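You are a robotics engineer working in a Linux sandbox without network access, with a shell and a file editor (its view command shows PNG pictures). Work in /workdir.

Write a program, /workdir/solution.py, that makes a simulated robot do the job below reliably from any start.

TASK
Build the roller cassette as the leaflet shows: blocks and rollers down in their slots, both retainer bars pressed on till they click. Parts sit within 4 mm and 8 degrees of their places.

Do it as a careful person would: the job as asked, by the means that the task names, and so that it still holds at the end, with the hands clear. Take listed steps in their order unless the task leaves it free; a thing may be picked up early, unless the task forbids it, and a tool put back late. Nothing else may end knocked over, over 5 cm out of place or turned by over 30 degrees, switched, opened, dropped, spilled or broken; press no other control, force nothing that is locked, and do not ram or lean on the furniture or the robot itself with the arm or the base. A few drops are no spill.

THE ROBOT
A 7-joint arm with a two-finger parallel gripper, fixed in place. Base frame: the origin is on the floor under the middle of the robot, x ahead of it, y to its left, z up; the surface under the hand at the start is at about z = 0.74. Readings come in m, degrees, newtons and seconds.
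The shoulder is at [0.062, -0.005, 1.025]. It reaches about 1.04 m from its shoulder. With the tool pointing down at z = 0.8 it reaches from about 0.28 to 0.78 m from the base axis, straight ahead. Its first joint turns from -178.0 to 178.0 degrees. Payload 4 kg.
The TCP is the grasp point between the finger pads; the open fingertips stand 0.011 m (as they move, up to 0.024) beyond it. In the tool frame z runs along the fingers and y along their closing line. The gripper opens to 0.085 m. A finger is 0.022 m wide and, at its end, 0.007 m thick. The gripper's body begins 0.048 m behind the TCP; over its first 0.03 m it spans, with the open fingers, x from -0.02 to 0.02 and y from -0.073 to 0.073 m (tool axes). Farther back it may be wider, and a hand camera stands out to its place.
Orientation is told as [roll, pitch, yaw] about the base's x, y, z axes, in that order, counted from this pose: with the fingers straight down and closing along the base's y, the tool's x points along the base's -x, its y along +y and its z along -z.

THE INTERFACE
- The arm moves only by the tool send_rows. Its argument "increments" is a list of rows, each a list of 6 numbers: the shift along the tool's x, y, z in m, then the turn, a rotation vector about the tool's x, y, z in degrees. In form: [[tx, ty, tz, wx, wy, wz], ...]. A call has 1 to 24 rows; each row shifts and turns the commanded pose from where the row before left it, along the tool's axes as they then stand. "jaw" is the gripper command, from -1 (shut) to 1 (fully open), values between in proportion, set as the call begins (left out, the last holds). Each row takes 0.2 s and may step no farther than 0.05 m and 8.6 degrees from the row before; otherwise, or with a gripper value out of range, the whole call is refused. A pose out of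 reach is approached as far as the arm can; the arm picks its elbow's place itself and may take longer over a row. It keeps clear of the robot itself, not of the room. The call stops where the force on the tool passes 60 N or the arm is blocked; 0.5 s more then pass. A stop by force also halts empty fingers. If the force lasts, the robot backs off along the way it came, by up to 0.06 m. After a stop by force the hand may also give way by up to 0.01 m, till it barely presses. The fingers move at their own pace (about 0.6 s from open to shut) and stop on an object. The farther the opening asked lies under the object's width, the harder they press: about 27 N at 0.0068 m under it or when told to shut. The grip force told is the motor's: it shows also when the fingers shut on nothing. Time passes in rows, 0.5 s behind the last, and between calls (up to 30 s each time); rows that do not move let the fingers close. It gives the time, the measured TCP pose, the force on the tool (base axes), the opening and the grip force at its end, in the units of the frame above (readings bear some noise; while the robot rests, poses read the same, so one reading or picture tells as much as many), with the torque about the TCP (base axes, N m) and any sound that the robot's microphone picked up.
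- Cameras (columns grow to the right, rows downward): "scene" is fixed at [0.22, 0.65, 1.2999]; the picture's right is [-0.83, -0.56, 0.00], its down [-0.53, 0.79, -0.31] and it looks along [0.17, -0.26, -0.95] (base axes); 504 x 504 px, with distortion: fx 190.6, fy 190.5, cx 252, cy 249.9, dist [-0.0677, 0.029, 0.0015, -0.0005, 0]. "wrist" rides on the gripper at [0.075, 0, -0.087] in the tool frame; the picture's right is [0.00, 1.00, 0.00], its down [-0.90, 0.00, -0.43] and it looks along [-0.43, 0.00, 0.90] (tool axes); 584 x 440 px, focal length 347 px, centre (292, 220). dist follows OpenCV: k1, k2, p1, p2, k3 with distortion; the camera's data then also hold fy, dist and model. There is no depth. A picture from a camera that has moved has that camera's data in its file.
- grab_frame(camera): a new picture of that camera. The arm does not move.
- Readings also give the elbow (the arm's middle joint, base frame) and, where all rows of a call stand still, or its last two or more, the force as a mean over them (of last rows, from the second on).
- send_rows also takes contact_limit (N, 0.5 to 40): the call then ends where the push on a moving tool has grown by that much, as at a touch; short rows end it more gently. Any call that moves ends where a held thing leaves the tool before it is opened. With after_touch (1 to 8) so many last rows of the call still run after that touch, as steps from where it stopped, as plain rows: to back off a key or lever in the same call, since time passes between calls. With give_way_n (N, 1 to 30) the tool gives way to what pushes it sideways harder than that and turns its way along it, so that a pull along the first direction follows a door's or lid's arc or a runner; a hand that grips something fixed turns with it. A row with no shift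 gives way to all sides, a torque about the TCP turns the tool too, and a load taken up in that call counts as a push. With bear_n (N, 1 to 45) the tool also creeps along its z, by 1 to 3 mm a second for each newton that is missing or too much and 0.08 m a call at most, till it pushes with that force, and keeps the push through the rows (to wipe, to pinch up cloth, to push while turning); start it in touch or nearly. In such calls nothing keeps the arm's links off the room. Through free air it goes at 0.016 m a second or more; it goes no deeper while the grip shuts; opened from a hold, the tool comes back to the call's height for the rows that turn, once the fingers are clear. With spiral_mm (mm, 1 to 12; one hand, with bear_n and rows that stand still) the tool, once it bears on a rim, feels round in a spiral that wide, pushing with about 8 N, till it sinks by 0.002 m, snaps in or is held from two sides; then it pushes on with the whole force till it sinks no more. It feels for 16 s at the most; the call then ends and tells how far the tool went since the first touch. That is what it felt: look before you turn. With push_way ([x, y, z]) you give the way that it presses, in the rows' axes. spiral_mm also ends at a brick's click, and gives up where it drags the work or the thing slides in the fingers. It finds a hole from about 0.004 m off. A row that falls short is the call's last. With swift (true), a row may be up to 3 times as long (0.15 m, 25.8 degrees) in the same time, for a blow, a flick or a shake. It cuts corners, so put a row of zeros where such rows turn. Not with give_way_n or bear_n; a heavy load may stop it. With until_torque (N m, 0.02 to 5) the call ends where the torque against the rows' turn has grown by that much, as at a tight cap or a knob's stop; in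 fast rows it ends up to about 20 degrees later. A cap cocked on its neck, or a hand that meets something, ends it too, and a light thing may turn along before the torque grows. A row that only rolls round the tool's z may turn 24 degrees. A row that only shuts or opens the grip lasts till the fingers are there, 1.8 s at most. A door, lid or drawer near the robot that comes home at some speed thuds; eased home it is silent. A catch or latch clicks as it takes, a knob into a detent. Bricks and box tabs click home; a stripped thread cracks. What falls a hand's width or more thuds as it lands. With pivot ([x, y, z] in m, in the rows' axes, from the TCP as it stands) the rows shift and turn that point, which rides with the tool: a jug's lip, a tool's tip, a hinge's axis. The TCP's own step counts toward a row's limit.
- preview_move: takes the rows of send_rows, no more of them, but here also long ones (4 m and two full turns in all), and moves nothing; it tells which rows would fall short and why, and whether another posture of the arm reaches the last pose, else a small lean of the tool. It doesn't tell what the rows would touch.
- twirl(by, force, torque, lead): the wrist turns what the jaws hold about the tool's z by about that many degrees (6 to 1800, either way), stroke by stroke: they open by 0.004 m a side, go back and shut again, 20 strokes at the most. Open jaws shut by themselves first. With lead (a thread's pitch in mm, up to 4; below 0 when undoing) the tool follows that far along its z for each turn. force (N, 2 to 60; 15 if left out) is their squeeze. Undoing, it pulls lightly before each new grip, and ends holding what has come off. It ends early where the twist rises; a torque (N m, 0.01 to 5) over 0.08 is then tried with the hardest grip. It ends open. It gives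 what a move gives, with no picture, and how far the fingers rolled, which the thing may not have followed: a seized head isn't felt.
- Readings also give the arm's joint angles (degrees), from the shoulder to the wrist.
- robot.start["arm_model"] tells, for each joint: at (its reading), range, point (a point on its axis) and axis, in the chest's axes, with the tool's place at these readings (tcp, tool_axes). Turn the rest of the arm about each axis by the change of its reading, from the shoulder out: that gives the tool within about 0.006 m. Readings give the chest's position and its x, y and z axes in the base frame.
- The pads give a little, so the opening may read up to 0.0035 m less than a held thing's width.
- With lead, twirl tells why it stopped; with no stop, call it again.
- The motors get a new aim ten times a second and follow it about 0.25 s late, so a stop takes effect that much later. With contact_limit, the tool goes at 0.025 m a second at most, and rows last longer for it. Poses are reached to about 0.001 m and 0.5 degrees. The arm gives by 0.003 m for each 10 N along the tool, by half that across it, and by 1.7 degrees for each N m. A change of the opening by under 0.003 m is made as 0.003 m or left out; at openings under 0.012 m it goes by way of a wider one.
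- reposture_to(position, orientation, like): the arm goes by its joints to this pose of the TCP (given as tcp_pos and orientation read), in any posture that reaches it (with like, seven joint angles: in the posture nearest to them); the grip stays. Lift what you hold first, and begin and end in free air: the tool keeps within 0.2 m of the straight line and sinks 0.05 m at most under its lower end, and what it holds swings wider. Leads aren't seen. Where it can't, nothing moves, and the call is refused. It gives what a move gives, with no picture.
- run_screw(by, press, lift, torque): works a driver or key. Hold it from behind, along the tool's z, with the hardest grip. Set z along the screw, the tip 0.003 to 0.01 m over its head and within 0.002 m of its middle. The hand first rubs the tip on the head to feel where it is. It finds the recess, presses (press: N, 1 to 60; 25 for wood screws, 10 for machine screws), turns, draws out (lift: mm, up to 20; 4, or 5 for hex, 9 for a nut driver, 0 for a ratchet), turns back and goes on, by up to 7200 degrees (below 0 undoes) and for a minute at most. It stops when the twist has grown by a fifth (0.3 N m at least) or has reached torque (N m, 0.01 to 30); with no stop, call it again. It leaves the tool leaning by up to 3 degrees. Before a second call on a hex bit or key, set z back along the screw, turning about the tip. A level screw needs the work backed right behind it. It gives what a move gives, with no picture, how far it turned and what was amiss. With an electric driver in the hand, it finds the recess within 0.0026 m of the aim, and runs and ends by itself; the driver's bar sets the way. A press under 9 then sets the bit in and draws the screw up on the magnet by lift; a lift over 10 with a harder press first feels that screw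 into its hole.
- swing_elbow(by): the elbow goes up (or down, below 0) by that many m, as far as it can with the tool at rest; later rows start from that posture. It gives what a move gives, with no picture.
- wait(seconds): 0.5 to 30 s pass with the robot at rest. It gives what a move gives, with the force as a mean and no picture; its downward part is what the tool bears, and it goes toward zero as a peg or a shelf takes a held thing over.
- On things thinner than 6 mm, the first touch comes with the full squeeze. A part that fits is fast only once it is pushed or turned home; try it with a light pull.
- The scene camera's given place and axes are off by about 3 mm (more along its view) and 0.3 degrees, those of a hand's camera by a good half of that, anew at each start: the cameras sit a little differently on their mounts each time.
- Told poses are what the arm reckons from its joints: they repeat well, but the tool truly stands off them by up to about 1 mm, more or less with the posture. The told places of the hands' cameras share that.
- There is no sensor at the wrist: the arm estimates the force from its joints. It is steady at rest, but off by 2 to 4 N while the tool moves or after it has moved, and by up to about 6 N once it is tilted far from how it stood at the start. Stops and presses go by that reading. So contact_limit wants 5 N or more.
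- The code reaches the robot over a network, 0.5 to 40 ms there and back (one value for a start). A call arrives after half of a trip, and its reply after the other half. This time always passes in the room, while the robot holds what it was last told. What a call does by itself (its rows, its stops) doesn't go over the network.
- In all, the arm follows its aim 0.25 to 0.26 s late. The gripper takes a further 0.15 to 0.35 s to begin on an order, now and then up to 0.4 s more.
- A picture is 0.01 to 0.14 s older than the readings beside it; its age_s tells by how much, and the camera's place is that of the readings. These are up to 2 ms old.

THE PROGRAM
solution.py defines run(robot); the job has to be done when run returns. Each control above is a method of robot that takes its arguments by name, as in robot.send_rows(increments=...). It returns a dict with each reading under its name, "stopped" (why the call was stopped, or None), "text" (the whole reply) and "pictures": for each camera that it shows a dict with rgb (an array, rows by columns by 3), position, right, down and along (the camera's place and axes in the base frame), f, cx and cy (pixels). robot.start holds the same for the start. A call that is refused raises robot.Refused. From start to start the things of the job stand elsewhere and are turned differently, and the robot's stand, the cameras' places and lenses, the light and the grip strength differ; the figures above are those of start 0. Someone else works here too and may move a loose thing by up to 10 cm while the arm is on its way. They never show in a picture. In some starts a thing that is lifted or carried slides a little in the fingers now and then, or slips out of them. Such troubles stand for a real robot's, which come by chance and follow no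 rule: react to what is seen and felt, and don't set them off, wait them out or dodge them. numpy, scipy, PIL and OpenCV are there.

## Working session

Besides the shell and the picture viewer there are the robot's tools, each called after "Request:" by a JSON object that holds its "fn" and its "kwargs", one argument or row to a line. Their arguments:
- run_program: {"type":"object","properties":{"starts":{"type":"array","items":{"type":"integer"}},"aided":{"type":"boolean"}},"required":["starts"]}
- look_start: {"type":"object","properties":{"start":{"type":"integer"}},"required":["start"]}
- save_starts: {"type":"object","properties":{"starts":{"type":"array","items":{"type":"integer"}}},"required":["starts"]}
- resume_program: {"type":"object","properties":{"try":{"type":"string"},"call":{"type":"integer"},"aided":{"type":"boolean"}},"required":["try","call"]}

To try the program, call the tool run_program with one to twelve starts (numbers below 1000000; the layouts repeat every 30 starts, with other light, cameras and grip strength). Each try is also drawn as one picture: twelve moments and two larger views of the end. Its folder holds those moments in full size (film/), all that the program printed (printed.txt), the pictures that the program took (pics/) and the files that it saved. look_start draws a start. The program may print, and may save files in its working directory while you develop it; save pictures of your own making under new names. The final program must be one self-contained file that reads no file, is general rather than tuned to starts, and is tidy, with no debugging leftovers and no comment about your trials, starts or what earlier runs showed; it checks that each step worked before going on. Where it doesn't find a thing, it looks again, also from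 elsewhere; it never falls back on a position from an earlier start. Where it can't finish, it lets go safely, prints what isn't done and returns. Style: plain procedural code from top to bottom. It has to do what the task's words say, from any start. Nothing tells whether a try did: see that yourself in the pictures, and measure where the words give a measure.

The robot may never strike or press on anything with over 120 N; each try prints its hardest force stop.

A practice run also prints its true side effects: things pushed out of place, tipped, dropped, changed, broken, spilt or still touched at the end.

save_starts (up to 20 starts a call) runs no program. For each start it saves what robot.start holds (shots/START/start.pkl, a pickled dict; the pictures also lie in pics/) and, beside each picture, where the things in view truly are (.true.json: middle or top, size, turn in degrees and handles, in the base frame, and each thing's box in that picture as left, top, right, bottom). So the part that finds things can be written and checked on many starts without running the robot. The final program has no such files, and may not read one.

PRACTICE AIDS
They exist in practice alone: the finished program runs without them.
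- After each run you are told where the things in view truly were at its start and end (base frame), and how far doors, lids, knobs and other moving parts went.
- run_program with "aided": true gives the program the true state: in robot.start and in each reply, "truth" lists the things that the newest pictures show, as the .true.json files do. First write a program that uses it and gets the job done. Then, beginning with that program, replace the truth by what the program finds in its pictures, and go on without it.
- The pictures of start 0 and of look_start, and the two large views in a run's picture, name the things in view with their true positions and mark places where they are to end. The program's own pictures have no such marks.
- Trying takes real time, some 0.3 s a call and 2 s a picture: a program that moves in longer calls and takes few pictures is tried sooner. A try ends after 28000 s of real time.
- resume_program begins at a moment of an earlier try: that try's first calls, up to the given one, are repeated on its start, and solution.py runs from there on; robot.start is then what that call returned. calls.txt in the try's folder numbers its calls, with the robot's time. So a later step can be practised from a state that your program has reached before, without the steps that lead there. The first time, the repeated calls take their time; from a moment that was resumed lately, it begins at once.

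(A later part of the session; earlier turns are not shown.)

Request:
{"fn": "run_program", "kwargs": {
  "starts": [2,3,7,9,12,15,18,20]
}}

```text
start 2: the program ran to its end; ended at 1046 s after 483 calls; force stops 0; side effects: none; picture: runs/027_start2/film.png
truly, at the start (base frame, m): cassette frame middle [0.333, 0.388, 0.787], turned 44.0 degrees; low bearing block middle [0.74, 0.125, 0.747], turned 49.0 degrees; low bearing block middle [0.429, 0.156, 0.747], turned 135.0 degrees; low bearing block middle [0.551, 0.396, 0.747], turned -152.0 degrees; low bearing block middle [0.402, 0.106, 0.747], turned 72.0 degrees; tall bearing block middle [0.33, 0.539, 0.753], turned -62.0 degrees; tall bearing block middle [0.33, 0.135, 0.753], turned 144.0 degrees; tall bearing block middle [0.562, 0.178, 0.753], turned -56.0 degrees; tall bearing block middle [0.654, 0.127, 0.753], turned 107.0 degrees; metal roller middle [0.076, 0.52, 0.77], turned -51.0 degrees; rubber roller middle [0.115, 0.551, 0.77], turned -51.0 degrees; metal roller middle [0.154, 0.582, 0.77], turned -51.0 degrees; rubber roller middle [0.193, 0.613, 0.77], turned -51.0 degrees; adhesive roll middle [0.24, 0.651, 0.77], turned -51.0 degrees; retainer bar middle [0.527, 0.263, 0.749], turned -74.0 degrees; retainer bar middle [0.479, 0.019, 0.749], turned 160.0 degrees
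truly, at the end (base frame, m): cassette frame middle [0.333, 0.388, 0.787], turned 44.0 degrees; low bearing block middle [0.38, 0.462, 0.761], turned 43.0 degrees; low bearing block middle [0.286, 0.313, 0.761], turned -136.0 degrees; low bearing block middle [0.409, 0.432, 0.761], turned -136.0 degrees; tall bearing block middle [0.29, 0.346, 0.772], turned -78.0 degrees; tall bearing block middle [0.287, 0.314, 0.782], turned -136.0 degrees; tall bearing block middle [0.257, 0.344, 0.782], turned 44.0 degrees; tall bearing block middle [0.409, 0.432, 0.782], turned 44.0 degrees; metal roller middle [0.319, 0.404, 0.764], turned -137.0 degrees; rubber roller middle [0.115, 0.551, 0.77], turned -51.0 degrees; metal roller middle [0.349, 0.373, 0.764], turned -136.0 degrees; rubber roller middle [0.193, 0.613, 0.77], turned -51.0 degrees; adhesive roll middle [0.24, 0.651, 0.77], turned -51.0 degrees; retainer bar middle [0.527, 0.263, 0.749], turned -74.0 degrees; retainer bar middle [0.479, 0.019, 0.749], turned 160.0 degrees; roller cradle middle [0.162, 0.588, 0.756], turned -51.0 degrees
Not finished: no tall block can be gripped. Still to be fitted: tall block, rubber roller, rubber roller, adhesive roll, retainer bar, retainer bar.

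start 3: the program ran to its end; ended at 1248 s after 731 calls; force stops 0; side effects: none; picture: runs/027_start3/film.png
truly, at the start (base frame, m): cassette frame middle [0.456, 0.406, 0.787], turned -86.0 degrees; low bearing block middle [0.541, 0.226, 0.747], turned 133.0 degrees; low bearing block middle [0.596, 0.103, 0.747], turned 123.0 degrees; low bearing block middle [0.472, 0.106, 0.747], turned -118.0 degrees; low bearing block middle [0.495, 0.148, 0.747], turned 143.0 degrees; tall bearing block middle [0.322, 0.514, 0.753], turned 64.0 degrees; tall bearing block middle [0.398, 0.141, 0.753], turned -95.0 degrees; tall bearing block middle [0.305, 0.322, 0.753], turned 52.0 degrees; tall bearing block middle [0.493, 0.23, 0.753], turned -56.0 degrees; metal roller middle [0.034, 0.523, 0.77], turned -49.0 degrees; rubber roller middle [0.072, 0.555, 0.77], turned -49.0 degrees; metal roller middle [0.11, 0.588, 0.77], turned -49.0 degrees; rubber roller middle [0.148, 0.62, 0.77], turned -49.0 degrees; adhesive roll middle [0.194, 0.659, 0.77], turned -49.0 degrees; retainer bar middle [0.7, 0.346, 0.749], turned 148.0 degrees; retainer bar middle [0.341, 0.228, 0.749], turned 38.0 degrees
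truly, at the end (base frame, m): cassette frame middle [0.457, 0.407, 0.787], turned -86.0 degrees; low bearing block middle [0.429, 0.49, 0.761], turned 95.0 degrees; low bearing block middle [0.471, 0.493, 0.761], turned -85.0 degrees; tall bearing block middle [0.429, 0.49, 0.782], turned -86.0 degrees; tall bearing block middle [0.471, 0.493, 0.782], turned -86.0 degrees; metal roller middle [0.436, 0.405, 0.764], turned -85.0 degrees; rubber roller middle [0.435, 0.405, 0.789], turned -86.0 degrees; metal roller middle [0.478, 0.407, 0.764], turned -85.0 degrees; rubber roller middle [0.478, 0.408, 0.789], turned -86.0 degrees; adhesive roll middle [0.457, 0.407, 0.815], turned -86.0 degrees; retainer bar middle [0.45, 0.491, 0.835], turned 94.0 degrees; leaflet middle [0.568, 0.69, 0.873], turned -42.0 degrees; roller cradle middle [0.117, 0.594, 0.756], turned -49.0 degrees
The cassette is built.

start 7: the program ran to its end; ended at 3524 s after 1520 calls; force stops 0; side effects: none; picture: runs/027_start7/film.png
truly, at the start (base frame, m): cassette frame middle [0.383, 0.399, 0.787], turned 148.0 degrees; low bearing block middle [0.616, 0.322, 0.747], turned -76.0 degrees; low bearing block middle [0.683, 0.396, 0.747], turned -97.0 degrees; low bearing block middle [0.651, -0.022, 0.747], turned -33.0 degrees; low bearing block middle [0.74, 0.221, 0.747], turned 40.0 degrees; tall bearing block middle [0.371, 0.603, 0.753], turned 149.0 degrees; tall bearing block middle [0.26, 0.305, 0.753], turned -145.0 degrees; tall bearing block middle [0.554, 0.132, 0.753], turned -20.0 degrees; tall bearing block middle [0.563, 0.341, 0.753], turned -83.0 degrees; metal roller middle [0.091, 0.531, 0.77], turned -34.0 degrees; rubber roller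 middle [0.119, 0.572, 0.77], turned -34.0 degrees; metal roller middle [0.147, 0.613, 0.77], turned -34.0 degrees; rubber roller middle [0.176, 0.654, 0.77], turned -34.0 degrees; adhesive roll middle [0.209, 0.704, 0.77], turned -34.0 degrees; retainer bar middle [0.495, 0.471, 0.749], turned -120.0 degrees; retainer bar middle [0.638, 0.191, 0.749], turned -38.0 degrees
truly, at the end (base frame, m): cassette frame middle [0.383, 0.399, 0.787], turned 148.0 degrees; low bearing block middle [0.3, 0.426, 0.761], turned -32.0 degrees; low bearing block middle [0.323, 0.461, 0.761], turned -32.0 degrees; tall bearing block middle [0.573, 0.287, 0.749], turned 116.0 degrees; tall bearing block middle [0.3, 0.426, 0.782], turned -32.0 degrees; metal roller middle [0.373, 0.38, 0.764], turned -32.0 degrees; rubber roller middle [0.371, 0.381, 0.789], turned -32.0 degrees; metal roller middle [0.396, 0.415, 0.764], turned -32.0 degrees; rubber roller middle [0.397, 0.421, 0.787], turned -32.0 degrees; adhesive roll middle [0.384, 0.399, 0.814], turned -32.0 degrees; retainer bar middle [0.311, 0.444, 0.835], turned 148.0 degrees; retainer bar middle [0.455, 0.354, 0.835], turned -32.0 degrees; roller cradle middle [0.153, 0.621, 0.756], turned -34.0 degrees; leaflet middle [0.56, 0.668, 0.873], turned -40.0 degrees
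The cassette is built.

start 9: the program ran to its end; ended at 2276 s after 958 calls; force stops 0; side effects: none; picture: runs/027_start9/film.png
truly, at the start (base frame, m): cassette frame middle [0.405, 0.409, 0.787], turned 164.0 degrees; low bearing block middle [0.531, 0.129, 0.747], turned -40.0 degrees; low bearing block middle [0.791, 0.142, 0.747], turned -20.0 degrees; low bearing block middle [0.583, 0.442, 0.747], turned 174.0 degrees; low bearing block middle [0.653, 0.401, 0.747], turned 54.0 degrees; tall bearing block middle [0.521, 0.548, 0.753], turned -128.0 degrees; tall bearing block middle [0.422, 0.176, 0.753], turned -112.0 degrees; tall bearing block middle [0.655, 0.166, 0.753], turned 86.0 degrees; tall bearing block middle [0.676, 0.358, 0.753], turned 4.0 degrees; metal roller middle [0.127, 0.573, 0.77], turned -48.0 degrees; rubber roller middle [0.164, 0.606, 0.77], turned -48.0 degrees; metal roller middle [0.201, 0.64, 0.77], turned -48.0 degrees; rubber roller middle [0.238, 0.674, 0.77], turned -48.0 degrees; adhesive roll middle [0.282, 0.714, 0.77], turned -48.0 degrees; retainer bar middle [0.578, 0.266, 0.749], turned -45.0 degrees; retainer bar middle [0.595, 0.125, 0.749], turned 44.0 degrees
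truly, at the end (base frame, m): cassette frame middle [0.405, 0.409, 0.787], turned 164.0 degrees; low bearing block middle [0.318, 0.413, 0.761], turned -16.0 degrees; low bearing block middle [0.33, 0.453, 0.761], turned -16.0 degrees; tall bearing block middle [0.493, 0.406, 0.782], turned 164.0 degrees; tall bearing block middle [0.481, 0.365, 0.782], turned 164.0 degrees; tall bearing block middle [0.317, 0.412, 0.782], turned 164.0 degrees; tall bearing block middle [0.33, 0.453, 0.782], turned -16.0 degrees; metal roller middle [0.399, 0.389, 0.764], turned 164.0 degrees; rubber roller middle [0.411, 0.43, 0.789], turned 164.0 degrees; metal roller middle [0.412, 0.429, 0.764], turned 164.0 degrees; rubber roller middle [0.398, 0.389, 0.789], turned 164.0 degrees; adhesive roll middle [0.406, 0.409, 0.815], turned 164.0 degrees; retainer bar middle [0.506, 0.362, 0.759], turned -22.0 degrees; retainer bar middle [0.595, 0.125, 0.749], turned 44.0 degrees; roller cradle middle [0.205, 0.65, 0.756], turned -48.0 degrees
Not finished: a retainer bar was not found. Still to be fitted: retainer bar, retainer bar.

start 12: the program ran to its end; ended at 1265 s after 400 calls; force stops 0; side effects: none; picture: runs/027_start12/film.png
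truly, at the start (base frame, m): cassette frame middle [0.312, 0.511, 0.787], turned -43.0 degrees; low bearing block middle [0.454, 0.437, 0.747], turned -96.0 degrees; low bearing block middle [0.496, 0.129, 0.747], turned 109.0 degrees; low bearing block middle [0.339, 0.227, 0.747], turned 64.0 degrees; low bearing block middle [0.234, 0.301, 0.747], turned 60.0 degrees; tall bearing block middle [0.525, 0.329, 0.753], turned -50.0 degrees; tall bearing block middle [0.507, 0.223, 0.753], turned 177.0 degrees; tall bearing block middle [0.424, 0.296, 0.753], turned -174.0 degrees; tall bearing block middle [0.408, 0.589, 0.753], turned -91.0 degrees; metal roller middle [-0.008, 0.611, 0.77], turned -45.0 degrees; rubber roller middle [0.027, 0.647, 0.77], turned -45.0 degrees; metal roller middle [0.062, 0.682, 0.77], turned -45.0 degrees; rubber roller middle [0.097, 0.718, 0.77], turned -45.0 degrees; adhesive roll middle [0.139, 0.76, 0.77], turned -45.0 degrees; retainer bar middle [0.291, 0.378, 0.749], turned 30.0 degrees; retainer bar middle [0.413, 0.208, 0.749], turned -140.0 degrees
truly, at the end (base frame, m): cassette frame middle [0.312, 0.511, 0.787], turned -43.0 degrees; low bearing block middle [0.388, 0.468, 0.761], turned -43.0 degrees; low bearing block middle [0.235, 0.554, 0.761], turned 137.0 degrees; low bearing block middle [0.264, 0.585, 0.761], turned -43.0 degrees; low bearing block middle [0.359, 0.438, 0.761], turned 138.0 degrees; tall bearing block middle [0.525, 0.329, 0.753], turned -50.0 degrees; tall bearing block middle [0.507, 0.223, 0.753], turned 177.0 degrees; tall bearing block middle [0.424, 0.296, 0.753], turned -174.0 degrees; tall bearing block middle [0.408, 0.589, 0.753], turned -91.0 degrees; metal roller middle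 [-0.008, 0.611, 0.77], turned -45.0 degrees; rubber roller middle [0.027, 0.647, 0.77], turned -45.0 degrees; metal roller middle [0.224, 0.607, 0.805], turned -26.0 degrees; rubber roller middle [0.097, 0.718, 0.77], turned -45.0 degrees; adhesive roll middle [0.139, 0.761, 0.77], turned -45.0 degrees; retainer bar middle [0.291, 0.378, 0.749], turned 30.0 degrees; retainer bar middle [0.413, 0.208, 0.749], turned -140.0 degrees
Not finished: a metal roller was not found. Still to be fitted: metal roller, metal roller, tall block, tall block, tall block, tall block, rubber roller, rubber roller, adhesive roll, retainer bar, retainer bar.

start 15: the program ran to its end; ended at 1718 s after 663 calls; force stops 0; side effects: none; picture: runs/027_start15/film.png
truly, at the start (base frame, m): cassette frame middle [0.473, 0.391, 0.787], turned 134.0 degrees; low bearing block middle [0.213, 0.328, 0.747], turned -65.0 degrees; low bearing block middle [0.542, 0.26, 0.747], turned 25.0 degrees; low bearing block middle [0.324, 0.332, 0.747], turned 109.0 degrees; low bearing block middle [0.39, 0.193, 0.747], turned 33.0 degrees; tall bearing block middle [0.461, 0.205, 0.753], turned -160.0 degrees; tall bearing block middle [0.595, 0.291, 0.753], turned -122.0 degrees; tall bearing block middle [0.636, 0.381, 0.753], turned -71.0 degrees; tall bearing block middle [0.361, 0.288, 0.753], turned -134.0 degrees; metal roller middle [0.169, 0.494, 0.77], turned -31.0 degrees; rubber roller middle [0.194, 0.537, 0.77], turned -31.0 degrees; metal roller middle [0.22, 0.58, 0.77], turned -31.0 degrees; rubber roller middle [0.246, 0.622, 0.77], turned -31.0 degrees; adhesive roll middle [0.277, 0.674, 0.77], turned -31.0 degrees; retainer bar middle [0.778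, 0.258, 0.749], turned 47.0 degrees; retainer bar middle [0.718, 0.158, 0.749], turned -85.0 degrees
truly, at the end (base frame, m): cassette frame middle [0.473, 0.391, 0.787], turned 135.0 degrees; tall bearing block middle [0.398, 0.437, 0.782], turned 134.0 degrees; tall bearing block middle [0.517, 0.316, 0.782], turned -46.0 degrees; tall bearing block middle [0.428, 0.467, 0.782], turned -46.0 degrees; tall bearing block middle [0.55, 0.348, 0.831], turned 135.0 degrees; metal roller middle [0.458, 0.378, 0.764], turned -46.0 degrees; rubber roller middle [0.394, 0.47, 0.817], turned -41.0 degrees; metal roller middle [0.488, 0.406, 0.764], turned -46.0 degrees; rubber roller middle [0.246, 0.623, 0.77], turned -31.0 degrees; adhesive roll middle [0.277, 0.674, 0.77], turned -31.0 degrees; retainer bar middle [0.778, 0.258, 0.749], turned 47.0 degrees; retainer bar middle [0.718, 0.158, 0.749], turned -85.0 degrees
Not finished: a rubber roller was not found. Still to be fitted: rubber roller, rubber roller, adhesive roll, retainer bar, retainer bar.

start 18: the program ran to its end; ended at 1293 s after 735 calls; force stops 0; side effects: none; picture: runs/027_start18/film.png
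truly, at the start (base frame, m): cassette frame middle [0.542, 0.107, 0.787], turned 48.0 degrees; low bearing block middle [0.396, -0.083, 0.747], turned 160.0 degrees; low bearing block middle [0.59, -0.073, 0.747], turned -116.0 degrees; low bearing block middle [0.356, -0.29, 0.747], turned -56.0 degrees; low bearing block middle [0.554, -0.234, 0.747], turned -42.0 degrees; tall bearing block middle [0.537, -0.17, 0.753], turned -31.0 degrees; tall bearing block middle [0.502, -0.261, 0.753], turned -119.0 degrees; tall bearing block middle [0.414, -0.177, 0.753], turned -112.0 degrees; tall bearing block middle [0.377, -0.367, 0.753], turned -28.0 degrees; metal roller middle [0.405, 0.437, 0.77], turned -112.0 degrees; rubber roller middle [0.452, 0.419, 0.77], turned -112.0 degrees; metal roller middle [0.498, 0.4, 0.77], turned -112.0 degrees; rubber roller middle [0.545, 0.382, 0.77], turned -112.0 degrees; adhesive roll middle [0.6, 0.36, 0.77], turned -112.0 degrees; retainer bar middle [0.484, -0.09, 0.749], turned 59.0 degrees; retainer bar middle [0.525, -0.339, 0.749], turned -112.0 degrees
truly, at the end (base frame, m): cassette frame middle [0.542, 0.107, 0.787], turned 48.0 degrees; low bearing block middle [0.615, 0.156, 0.761], turned 48.0 degrees; low bearing block middle [0.584, 0.185, 0.761], turned -132.0 degrees; tall bearing block middle [0.469, 0.059, 0.782], turned -132.0 degrees; tall bearing block middle [0.584, 0.185, 0.782], turned -132.0 degrees; tall bearing block middle [0.616, 0.156, 0.782], turned 48.0 degrees; metal roller middle [0.527, 0.122, 0.764], turned -132.0 degrees; rubber roller middle [0.526, 0.121, 0.789], turned -132.0 degrees; metal roller middle [0.557, 0.093, 0.764], turned -132.0 degrees; rubber roller middle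 [0.558, 0.092, 0.789], turned -132.0 degrees; adhesive roll middle [0.543, 0.107, 0.815], turned -132.0 degrees; retainer bar middle [0.485, 0.044, 0.835], turned 48.0 degrees; retainer bar middle [0.6, 0.17, 0.835], turned -132.0 degrees; leaflet middle [0.831, 0.188, 0.873], turned -102.0 degrees; roller cradle middle [0.508, 0.396, 0.756], turned -112.0 degrees
The cassette is built.

start 20: the program ran to its end; ended at 1366 s after 704 calls; force stops 0; side effects: none; picture: runs/027_start20/film.png
truly, at the start (base frame, m): cassette frame middle [0.374, 0.37, 0.787], turned -40.0 degrees; low bearing block middle [0.415, 0.19, 0.747], turned 135.0 degrees; low bearing block middle [0.447, 0.153, 0.747], turned 109.0 degrees; low bearing block middle [0.527, 0.214, 0.747], turned 10.0 degrees; low bearing block middle [0.652, 0.031, 0.747], turned -41.0 degrees; tall bearing block middle [0.623, 0.115, 0.753], turned 55.0 degrees; tall bearing block middle [0.689, 0.069, 0.753], turned 118.0 degrees; tall bearing block middle [0.473, 0.244, 0.753], turned -99.0 degrees; tall bearing block middle [0.567, 0.011, 0.753], turned -60.0 degrees; metal roller middle [0.104, 0.468, 0.77], turned -48.0 degrees; rubber roller middle [0.141, 0.502, 0.77], turned -48.0 degrees; metal roller middle [0.178, 0.536, 0.77], turned -48.0 degrees; rubber roller middle [0.215, 0.569, 0.77], turned -48.0 degrees; adhesive roll middle [0.259, 0.61, 0.77], turned -48.0 degrees; retainer bar middle [0.549, 0.064, 0.749], turned 132.0 degrees; retainer bar middle [0.591, 0.334, 0.749], turned 54.0 degrees
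truly, at the end (base frame, m): cassette frame middle [0.374, 0.37, 0.787], turned -40.0 degrees; low bearing block middle [0.322, 0.441, 0.761], turned 140.0 degrees; low bearing block middle [0.426, 0.3, 0.761], turned -40.0 degrees; tall bearing block middle [0.453, 0.332, 0.782], turned 140.0 degrees; tall bearing block middle [0.323, 0.441, 0.782], turned 140.0 degrees; tall bearing block middle [0.295, 0.408, 0.782], turned 140.0 degrees; tall bearing block middle [0.426, 0.299, 0.782], turned -40.0 degrees; metal roller middle [0.362, 0.354, 0.764], turned -40.0 degrees; rubber roller middle [0.388, 0.387, 0.789], turned -40.0 degrees; metal roller middle [0.388, 0.387, 0.764], turned -40.0 degrees; rubber roller middle [0.36, 0.353, 0.789], turned -40.0 degrees; adhesive roll middle [0.374, 0.37, 0.815], turned -40.0 degrees; retainer bar middle [0.47, 0.431, 0.749], turned 93.0 degrees; retainer bar middle [0.439, 0.316, 0.835], turned 140.0 degrees; leaflet middle [0.516, 0.619, 0.873], turned -44.0 degrees; roller cradle middle [0.185, 0.542, 0.756], turned -48.0 degrees
Not finished: no retainer bar can be gripped. Still to be fitted: retainer bar.
```

```bash
cd /workdir; for r in 2 3 7 9 12 15 18 20; do echo -n "$r: $(grep -c DROPPED runs/027_start$r/log.txt)  "; done; echo; grep -n "INJECT\|DROPPED in\|FALLEN\|sits=\|FAILED\|plan .*[EN]$\| take \|put_down" runs/027_start7/log.txt | awk '/tall/{f=1} f' | cut -c1-120 | head -70
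```

```text
2: 5  3: 11  7: 12  9: 11  12: 3  15: 7  18: 10  20: 11  
230: take tall block (0.2603 0.3047 0.7385 y32.9) up1.0 r0.365 ax0 p0 r0 tw66
231:  look v049 take t=728 J [39 29 -24 118 18 37 48] dev-18
247:    sits=1 tall block q0.27 d[-0.4 -0.4 0.8 0.0 -0.0 -0.1]
249: take tall block (0.5642 0.3405 0.7395 y97.3) up1.0 r0.608 ax0 p0 r0 tw-27
250:  look v053 take t=766 J [36 51 4 65 -3 63 -24] dev2
266:    sits=1 tall block q0.20 d[-0.3 -0.7 0.2 0.0 -0.0 -0.1]
268: take tall block (0.3715 0.6013 0.7384 y148.1) up1.0 r0.677 ax0 p0 r0 tw-5
269:  look v057 take t=803 J [60 63 -7 41 7 77 -7] dev-2
273:    INJECT drop tall block in travel line_up (0.3234 0.4607 0.8951 y58.4)
278:    sits=1 tall block q0.11 d[0.7 0.1 0.9 -0.0 0.1 -0.2]
280: take tall block (0.5539 0.1326 0.7388 y160.0) up1.0 r0.511 ax0 p0 r0 tw55
281:  look v059 take t=832 J [9 41 -10 90 9 50 48] dev-6
297:    sits=1 tall block q0.21 d[-0.1 -0.3 -0.2 0.0 -0.0 0.1]
299: take rubber roller (0.1189 0.5725 0.7683 y-34.5) up1.0 r0.575 ax1 p0 r0 tw61
300:  look v063 take t=874 J [69 50 -29 73 25 63 44] dev-15
304:    INJECT drop rubber roller in travel line_up (0.1980 0.5482 0.8938 y146.0)
311:    FALLEN rubber roller (0.1947 0.5497 0.7805 y145.0) [0.1947 0.5497 0.7805] up0.9 q0.58 ev247
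314: take rubber roller (0.1945 0.5493 0.7794 y145.4) up0.9 r0.565 ax1 p0 r0 tw50
315:  look v066 take t=943 J [79 55 -20 61 33 81 43] dev-9
332:    INJECT drop rubber roller in move travel (0.3947 0.4168 0.9028 y147.7)
337:    sits=0 rubber roller q-0.02 d[0.7 1.8 1.0 -0.0 0.1 0.1]
342:    FALLEN rubber roller (0.3820 0.4103 0.8079 y155.7) [0.3820 0.4103 0.8079] up1.0 q0.44 ev186
345: take rubber roller (0.3820 0.4099 0.8084 y155.9) up1.0 r0.521 ax1 p0 r0 tw-60
346:  look v072 take t=1034 J [46 41 6 79 -17 66 -58] dev3
398: put_down
399:  look v079 put_down t=1127 J [26 44 25 93 -9 42 -62] dev15
404: -> INSERT FAILED
409:    FALLEN rubber roller (0.5866 0.0433 0.7553 y119.1) [0.5866 0.0433 0.7553] up1.0 q0.38 ev134
412: take rubber roller (0.1763 0.6554 0.7678 y-34.5) up1.0 r0.666 ax1 p0 r8 tw61
413:  look v082 take t=1188 J [71 54 -24 62 27 61 48] dev-11
430:    sits=0 rubber roller q0.05 d[-0.5 -1.0 -2.5 -0.0 0.1 0.7]
440:    FALLEN rubber roller (0.3961 0.4210 0.7886 y147.4) [0.3961 0.4210 0.7886] up1.0 q0.27 ev112
443: take rubber roller (0.3967 0.4210 0.7884 y147.5) up1.0 r0.539 ax1 p0 r0 tw94
444:  look v090 take t=1310 J [40 42 -21 81 18 59 82] dev-12
461:    sits=0 rubber roller q0.06 d[0.1 -1.0 -2.0 -0.0 0.1 0.7]
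483:    FALLEN rubber roller (0.3961 0.4204 0.7888 y147.9) [0.3961 0.4204 0.7888] up1.0 q0.48 ev144
486: take rubber roller (0.3962 0.4215 0.7883 y147.8) up1.0 r0.539 ax1 p0 r0 tw96
487:  look v106 take t=1603 J [49 40 -5 82 4 57 93] dev-3
504:    sits=0 rubber roller q0.03 d[0.0 -0.7 -2.2 -0.0 0.1 0.5]
526:    FALLEN rubber roller (0.3962 0.4210 0.7882 y148.1) [0.3962 0.4210 0.7882] up1.0 q0.43 ev145
529: take rubber roller (0.3974 0.4214 0.7878 y148.1) up1.0 r0.540 ax1 p0 r0 tw97
530:  look v122 take t=1892 J [50 41 -1 81 0 58 97] dev-1
547:    sits=0 rubber roller q0.05 d[-0.3 -0.9 -2.3 -0.0 0.1 0.6]
571:    FALLEN rubber roller (0.3960 0.4211 0.7886 y148.3) [0.3960 0.4211 0.7886] up1.0 q0.44 ev145
574: take rubber roller (0.3973 0.4215 0.7882 y148.2) up1.0 r0.540 ax1 p0 r0 tw98
575:  look v138 take t=2162 J [52 40 2 82 -3 58 99] dev1
592:    sits=0 rubber roller q0.05 d[0.4 -0.9 -2.0 -0.0 0.1 0.6]
614:    FALLEN rubber roller (0.3970 0.4208 0.7881 y148.3) [0.3970 0.4208 0.7881] up1.0 q0.49 ev150
617: take rubber roller (0.3977 0.4214 0.7879 y148.1) up1.0 r0.540 ax1 p0 r0 tw98
618:  look v154 take t=2443 J [53 41 4 82 -4 58 100] dev2
635:    sits=0 rubber roller q0.07 d[0.3 1.3 -1.3 -0.0 -0.1 -0.2]
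640:    FALLEN rubber roller (0.3924 0.4123 0.7854 y148.8) [0.3924 0.4123 0.7854] up1.0 q0.31 ev95
643: take rubber roller (0.3923 0.4121 0.7856 y148.0) up1.0 r0.529 ax1 p0 r0 tw96
644:  look v160 take t=2522 J [53 40 4 84 -2 57 99] dev2
661:    sits=0 rubber roller q0.04 d[-0.3 0.9 -1.1 -0.0 -0.0 -0.2]
687:    FALLEN rubber roller (0.3927 0.4105 0.7880 y148.4) [0.3927 0.4105 0.7880] up1.0 q0.36 ev103
690: take rubber roller (0.3927 0.4105 0.7880 y148.4) up1.0 r0.528 ax1 p0 r0 tw-81
691:  look v180 take t=2887 J [79 48 52 85 -40 68 -51] dev28
708:    sits=0 rubber roller q0.08 d[0.2 0.7 -0.6 -0.0 0.0 0.2]
719:    FALLEN rubber roller (0.3927 0.4134 0.7895 y147.4) [0.3927 0.4134 0.7895] up1.0 q0.40 ev115
722: take rubber roller (0.3927 0.4134 0.7895 y147.4) up1.0 r0.531 ax1 p0 r0 tw-83
723:  look v190 take t=3053 J [78 47 51 85 -39 67 -53] dev28
740:    sits=1 rubber roller q0.13 d[0.1 0.9 -1.5 -0.0 -0.0 0.1]
742: take rubber roller (0.5866 0.0433 0.7553 y119.1) up1.0 r0.528 ax1 p0 r0 tw-68
743:  look v194 take t=3095 J [36 51 54 89 -44 62 -32] dev30
760:    sits=1 rubber roller q0.26 d[0.6 -0.6 0.3 0.0 -0.1 -0.0]
762: take adhesive roll (0.2098 0.7042 0.7691 y-34.2) up1.0 r0.720 ax1 p0 r4 tw67
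763:  look v198 take t=3145 J [80 66 7 32 -5 78 69] dev2
767:    INJECT drop adhesive roll in travel line_up (0.2043 0.5543 0.8946 y145.9)
774:    FALLEN adhesive roll (0.1966 0.5616 0.7903 y146.0) [0.1966 0.5616 0.7903] up0.9 q0.46 ev178
```

```bash
cd /workdir && grep -n "INJECT\|DROPPED in\|FALLEN\|sits=\|FAILED\|plan .*[EN]$\|^ take \|put_down\|look.*sits\|release" runs/027_start15/log.txt | awk '/tall/{f=1} f' | cut -c1-120 | head -40; for r in 2 9 12 20; do echo == $r; grep -n "INJECT\|DROPPED in\|FALLEN\|sits=\|FAILED\|plan .*[EN]$\|^ take \|put_down" runs/027_start$r/log.txt | cut -c1-120 | tail -6; grep -A3 INJECT runs/027_start$r/log.txt | grep -o "look v[0-9]*" | tail -1;  grep -A8 INJECT runs/027_start$r/log.txt | grep -o "look v[0-9]* [a-z_]*" | tail -4 | tr '\n' ' '; done
```

```text
249: take tall block (0.3601 0.2885 0.7396 y45.7) up1.0 r0.416 ax0 p0 r0 tw92
254:    INJECT drop tall block in travel line_up (0.5471 0.3461 0.8938 y44.8)
257:  look v055 sits t=789 J [32 47 -6 65 5 68 6] dev-3
259:    sits=1 tall block q0.15 d[-0.9 -0.7 -0.5 0.0 -0.1 0.2]
261: take tall block (0.5949 0.2920 0.7410 y57.9) up1.0 r0.609 ax0 p0 r0 tw-61
273:    release at [-84.5 20.7 30.3 -0.3 -0.0 -0.1]
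276:  look v059 sits t=831 J [32 42 -6 75 5 64 6] dev-3
278:    sits=1 tall block q0.25 d[0.3 0.2 0.7 -0.0 0.0 0.0]
280: take tall block (0.6356 0.3814 0.7404 y108.3) up1.0 r0.691 ax0 p0 r0 tw-15
292:    release at [85.3 -21.9 30.3 -0.0 0.1 -0.1]
295:  look v063 sits t=868 J [48 48 -6 65 5 69 -10] dev-3
297:    sits=1 tall block q0.29 d[0.4 -0.4 1.2 0.0 0.0 0.1]
299: take tall block (0.4604 0.2058 0.7408 y19.8) up1.0 r0.450 ax0 p0 r0 tw83
304:    INJECT drop tall block in move travel (0.3978 0.4367 0.8958 y44.4)
307:  look v065 sits t=898 J [48 42 -7 77 5 62 -12] dev-4
309:    sits=1 tall block q0.23 d[-0.2 0.1 0.6 0.0 0.0 -0.3]
311: take rubber roller (0.1940 0.5369 0.7689 y-31.2) up1.0 r0.553 ax1 p0 r0 tw73
316:    INJECT drop rubber roller in travel line_up (0.3844 0.4696 0.8937 y139.8)
== 2
276:  look v061 put_down t=898 J [64 69 43 76 16 58 -112] dev21
282: take tall block (0.6155 0.1594 0.7385 y-61.8) up1.0 r0.578 ax0 p0 r0 tw12
299:    sits=1 tall block q0.31 d[0.4 0.4 0.0 -0.0 0.0 0.1]
300: plan 52.3s NONE
305:    FALLEN tall block (0.2968 0.3557 0.7767 y-77.0) [0.2899 0.3467 0.7698] up-0.5 q0.40 ev78
307: plan 62.5s NONE
look v037
look v050 look_round look v051 look_round look v052 look_round look v053 look_round == 9
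443:    sits=1 adhesive roll q0.65 d[-0.3 0.1 0.3 -0.0 0.3 0.0]
445: take retainer bar (0.5780 0.2658 0.7385 y134.6) up1.0 r0.582 ax0 p0 r0 tw18
450:    INJECT drop retainer bar in travel line_up (0.5774 0.2660 0.8423 y44.8)
457:    FALLEN retainer bar (0.5782 0.2663 0.7395 y135.0) [0.5781 0.2663 0.7485] up1.0 q0.53 ev74
460: take retainer bar (0.5780 0.2664 0.7393 y134.8) up1.0 r0.582 ax0 p0 r0 tw17
465:    INJECT drop retainer bar in travel line_up (0.5071 0.3650 0.9001 y67.9)
look v051
look v095 look_round look v096 look_round look v097 look_round look v098 look_round == 12
116:    INJECT drop low block in move settle (0.2636 0.5840 0.8581 y46.8)
121:    sits=1 low block q0.44 d[0.1 -0.5 0.7 0.0 0.0 -0.1]
123: take low block (0.4964 0.1295 0.7386 y108.7) up1.0 r0.455 ax0 p-3 r0 tw2
140:    sits=1 low block q0.39 d[-0.1 -0.7 0.4 0.0 0.0 -0.1]
142: take metal roller (0.0604 0.6819 0.7685 y-44.5) up1.0 r0.682 ax1 p0 r0 tw46
147:    INJECT drop metal roller in travel line_up (0.2082 0.5598 0.8937 y136.4)
look v026
look v032 look_round look v033 look_round look v034 look_round look v035 look_round == 20
407: take retainer bar (0.5483 0.0643 0.7385 y130.7) up1.0 r0.492 ax0 p0 r0 tw33
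412:    INJECT drop retainer bar in travel line_up (0.3752 0.3803 0.9007 y48.2)
419:    FALLEN retainer bar (0.4702 0.4318 0.7570 y93.1) [0.4702 0.4319 0.7480] up-1.0 q0.78 ev77
421: plan 325.9s NONE
426:    FALLEN retainer bar (0.4701 0.4320 0.7568 y93.1) [0.4701 0.4320 0.7478] up-1.0 q0.67 ev61
428: plan 300.3s NONE
look v089
look v086 take look v089 sits look v091 look_round look v092 look_round 
```

```bash
cd /workdir && wc -l src/*.py dbg.py && cat build.sh && cat src/f_handle.py
```

```text
  250 src/a_geometry.py
  260 src/b_vision.py
  271 src/b_vision2.py
  231 src/c_motion.py
  283 src/d_know.py
  231 src/e_plan.py
  239 src/f_handle.py
  153 dbg.py
 1918 total
#!/bin/sh
cd /workdir; if [ "$1" = final ]; then cat src/*.py > solution.py; else cat src/*.py dbg.py > solution.py; fi; python -c "import solution"


# ---------------------------------------------------------------- handling the parts

# The height in the frame from which each kind of part is lowered, and that above which it has play.
ENTRY = {"low block": (91, 91), "tall block": (91, 91), "metal roller": (101, 36), "rubber roller": (101, 62),
         "adhesive roll": (101, 101), "retainer bar": (101, 101)}


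def release(job):
    """Opens a little and draws the fingers straight up."""
    move(job, pose(z=job.tool[2, 3] - job.aim[2, 3]) @ job.aim)
    open_up(job)


def open_up(job):
    job.last_seen += in_hand(job)
    width, job.held = job.held.width, None
    set_jaw(job, width + 0.006)
    move(job, leaned(job, pose(z=0.03) @ job.aim), 0.01)


def take(job, part, grip):
    """Looks at a part from close above, grips it and lifts it. Tells whether it is in the hand."""
    hover = pick_pose(job, part, grip) @ pose(z=-HOVER)
    if not travel(job, hover, jaw=jaw_for(grip.opening)):
        forget(job, part)
        return False
    note_parts(job, look(job))
    if not any(other is part for other in job.loose) or room_to_pick(job, part, grip) < MM:
        return False
    forget(job, part)
    pick = pick_pose(job, part, grip)
    if settle(job, pick @ pose(z=-0.035)):
        lower(job, pick, 8)
    if norm(step_between(job.tool, pick)[:3]) < 3 * MM:
        set_jaw(job, 0)
    if not grip_fits(job, grip.width):
        set_jaw(job, grip.opening)
        move(job, hover)
        return False
    job.held = hold(part, grip, job.tool)
    job.last_seen.pop()
    move(job, pose(z=0.012) @ job.aim, 0.006)
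    move(job, job.aim @ pose(z=-0.04), 0.015)
    return True


def put_down(job, rest=None):
    """Sets the held part down on an open place of the table: resting as told, or on its lowest side, or as it hangs."""
    for attempt in range(4):
        part = in_hand(job)[0]
        T = put_pose(job, part, job.held, laid_down(job, part).pose if rest is None else rest)
        as_told = T is not None and rest is not None
        if T is None:
            T = put_pose(job, part, job.held, DOWN @ job.held.offset, anyhow=True)
        if T is None:
            raise Unfinished("there is no room on the table")
        if attempt and apart(T, job.aim) < 0.03 and norm(step_between(job.aim, T)[3:]) < 20:
            break
        travel(job, pose(z=0.05) @ T)
        view = look(job)
        measure_hold(job, view)
        note_parts(job, view)
    move(job, pose(z=0.03) @ T)
    lower(job, pose(z=-0.006) @ T, 6)
    release(job)
    if as_told:
        job.loose.append(laid_down(job, job.last_seen.pop()))


def over_seat(job, seat, height):
    """The tool pose that holds the part straight above its seat, at a height in the frame."""
    return leaned(job, job.frame.pose @ pose(z=height - seat[2, 3]) @ seat @ inverse(job.held.offset))


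def above_seat_by(job, seat):
    return (inverse(job.frame.pose) @ job.tool @ job.held.offset)[2, 3] - seat[2, 3]


def sight(job):
    """Measures the part in the hand and the frame in one picture. Tells whether both were seen."""
    view = look(job)
    quality = measure_hold(job, view)
    if locate_frame(job, view, in_hand(job)):
        return quality > 0.3
    look_round(job, job.frame.pose[:2, 3], 0.25)
    return False


def held_well(job, seat):
    """Tells whether the hand has room at the seat, with the part as it now sits in the fingers."""
    T = job.frame.pose @ seat @ inverse(job.held.offset)
    return (angle_between(T[:3, 2], [0, 0, -1]) < 35
            and clearance(apply(T, hand_points(job.held.width)), all_things(job)) > -MM)


def line_up(job, seat, height):
    """Brings the held part above its seat, guided by two pictures. Tells whether it stands ready."""
    return (travel(job, over_seat(job, seat, height + 0.035)) and sight(job) and held_well(job, seat)
            and settle(job, over_seat(job, seat, height)) and sight(job) and held_well(job, seat)
            and settle(job, over_seat(job, seat, height)))


def bottom_out(job, seat):
    """Lowers the held part till it bears. Tells whether that was at the height of its seat."""
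    enough = (5 if job.held.kind == "retainer bar" else 3.3) * MM
    for force in (9, 12, 15, 15, 15):
        goal = pose(z=-max(above_seat_by(job, seat), 0) - 0.003) @ job.tool
        touched = not lower(job, goal, force) or job.tool[2, 3] > goal[2, 3] + 0.0015
        if job.clicked or touched and above_seat_by(job, seat) < enough:
            return True
    return False


def insert(job, seat):
    """Lowers the held part into its seat and lets go. Tells whether it went all the way down."""
    entry, tight = (height * MM for height in ENTRY[job.held.kind])
    for _ in range(3):
        if held_well(job, seat) and line_up(job, seat, entry):
            if tight < entry and lower(job, over_seat(job, seat, tight), 8):
                settle(job, over_seat(job, seat, tight))
            if bottom_out(job, seat):
                release(job)
                return True
            lower(job, pose(z=entry - seat[2, 3] - above_seat_by(job, seat)) @ job.tool, 25)
    put_down(job)
    return False


def in_seat(job, part, seat):
    """Tells whether a part has its seat's place and direction."""
    wanted = thing(part.kind, job.frame.pose @ seat)
    axis = np.argmax(part.model.high - part.model.low) if family(part.kind) != "block" else 0
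    offset = middle_of(part) - middle_of(wanted)
    return (norm(offset[:2]) < 3 * MM and abs(offset[2]) < (6 if family(part.kind) == "bar" else 3.5) * MM
            and abs(part.pose[:3, axis] @ wanted.pose[:3, axis]) > 0.99 and is_upright(part))


def sits(job, kind, seat):
    """Looks from above whether a part is in its seat."""
    move(job, leaned(job, pose(z=job.table + 0.145 - job.aim[2, 3]) @ job.aim), 0.02)
    view = look(job)
    locate_frame(job, view, [thing(kind, job.frame.pose @ seat)])
    others = [job.frame] + assembled(job)
    part = thing(kind, fit([view], MODELS[kind], job.frame.pose @ seat, (1, 1, 2, 0.3, 0.3, 0.5), others))
    return score(unexplained(view, others), part.model, part.pose, others) > 0.11 and in_seat(job, part, seat)


def place(job, kind, seat, wanted):
    """Brings one of the parts of a kind into a seat; wanted is how many of them should still be loose."""
    looked_again = False
    for _ in range(16):
        if len(parts_of(job, kind)) < wanted:
            search(job, kind, wanted)
        for part in parts_of(job, kind):
            if in_seat(job, part, seat):
                forget(job, part)
                return
        plan = choose_plan(job, kind, seat)
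        if plan is None:
            if looked_again:
                raise Unfinished(f"no {kind} can be gripped")
            looked_again = True
            for part in parts_of(job, kind):
                forget(job, part)
            continue
        try:
            if not take(job, plan.part, plan.grip):
                job.failed_picks.append(pick_pose(job, plan.part, plan.grip))
            elif plan.seat is None:
                put_down(job, plan.rest)
            elif insert(job, plan.seat) and sits(job, kind, seat):
                return
        except Dropped:
            open_up(job)
            if apart(job.last_seen[-1].pose, job.frame.pose @ seat) < 0.01 and sits(job, kind, seat):
                return
    raise Unfinished(f"a {kind} could not be brought into its seat")


def press(job, seat):
    """Presses a bar home with the shut fingertips on its rib, till it clicks."""
    for along in (0, -0.012, 0.012):
        rib = job.frame.pose @ seat @ pose(0, along, MODELS["retainer bar"].high[2])
        top = min((rib @ pose(z=fingertip(0), yaw=half_turn) @ DOWN for half_turn in (0, 180)),
                  key=lambda T: abs(twist(job, T) - twist(job, job.tool)))
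        above = leaned(job, pose(z=0.012) @ top)
        if travel(job, above, jaw=-1) and settle(job, above):
            lower(job, leaned(job, top), 6)
            while job.reading["contact_force"][2] < (22 if job.clicked else 40) and job.aim[2, 3] > top[2, 3] - 0.028:
                move(job, pose(z=-0.002) @ job.aim)
            move(job, leaned(job, pose(z=0.03) @ top))
            if job.clicked:
                return
    raise Unfinished("a retainer bar did not click")


def let_go(job):
    """Leaves whatever is held on the table, or else on what lies below the hand."""
    with suppress(Unfinished, Dropped, job.robot.Refused):
        if job.held:
            put_down(job)
    with suppress(Unfinished, Dropped, job.robot.Refused):
        if job.held:
            lower(job, pose(z=job.table - job.aim[2, 3]) @ job.aim, 6)
    if job.held:
        open_up(job)


def steps():
    """The parts and their seats in the frame, in the leaflet's order."""
    return ([("low block", pose(x, y, 0.0142)) for x, y in SLOTS]
            + [("metal roller", pose(0, y, 0.024)) for y in (-0.021, 0.021)]
            + [("tall block", pose(x, y, 0.0292)) for x, y in SLOTS]
            + [("rubber roller", pose(0, y, 0.0486)) for y in (-0.021, 0.021)]
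            + [("adhesive roll", pose(0, 0, 0.075))]
            + [("retainer bar", pose(x, 0, 0.086)) for x in (-0.085, 0.085)])


def run(robot):
    job, to_do = begin(robot), steps()
    try:
        find_mount(job)
        survey(job)
        while to_do:
            kind, seat = to_do[0]
            job.clicked = False
            place(job, kind, seat, sum(other == kind for other, _ in to_do))
            if kind == "retainer bar":
                press(job, seat)
            job.last_seen = [part for part in job.last_seen if not lies_over(part, job.frame)]
            job.placed.append(to_do.pop(0))
        print("The cassette is built.")
    except (Unfinished, robot.Refused) as reason:
        let_go(job)
        print(f"Not finished: {reason}. Still to be fitted: {', '.join(kind for kind, _ in to_do)}.")
    with suppress(Unfinished):
        move(job, within_reach(job, pose(z=job.table + 0.25 - job.aim[2, 3]) @ job.aim))
```

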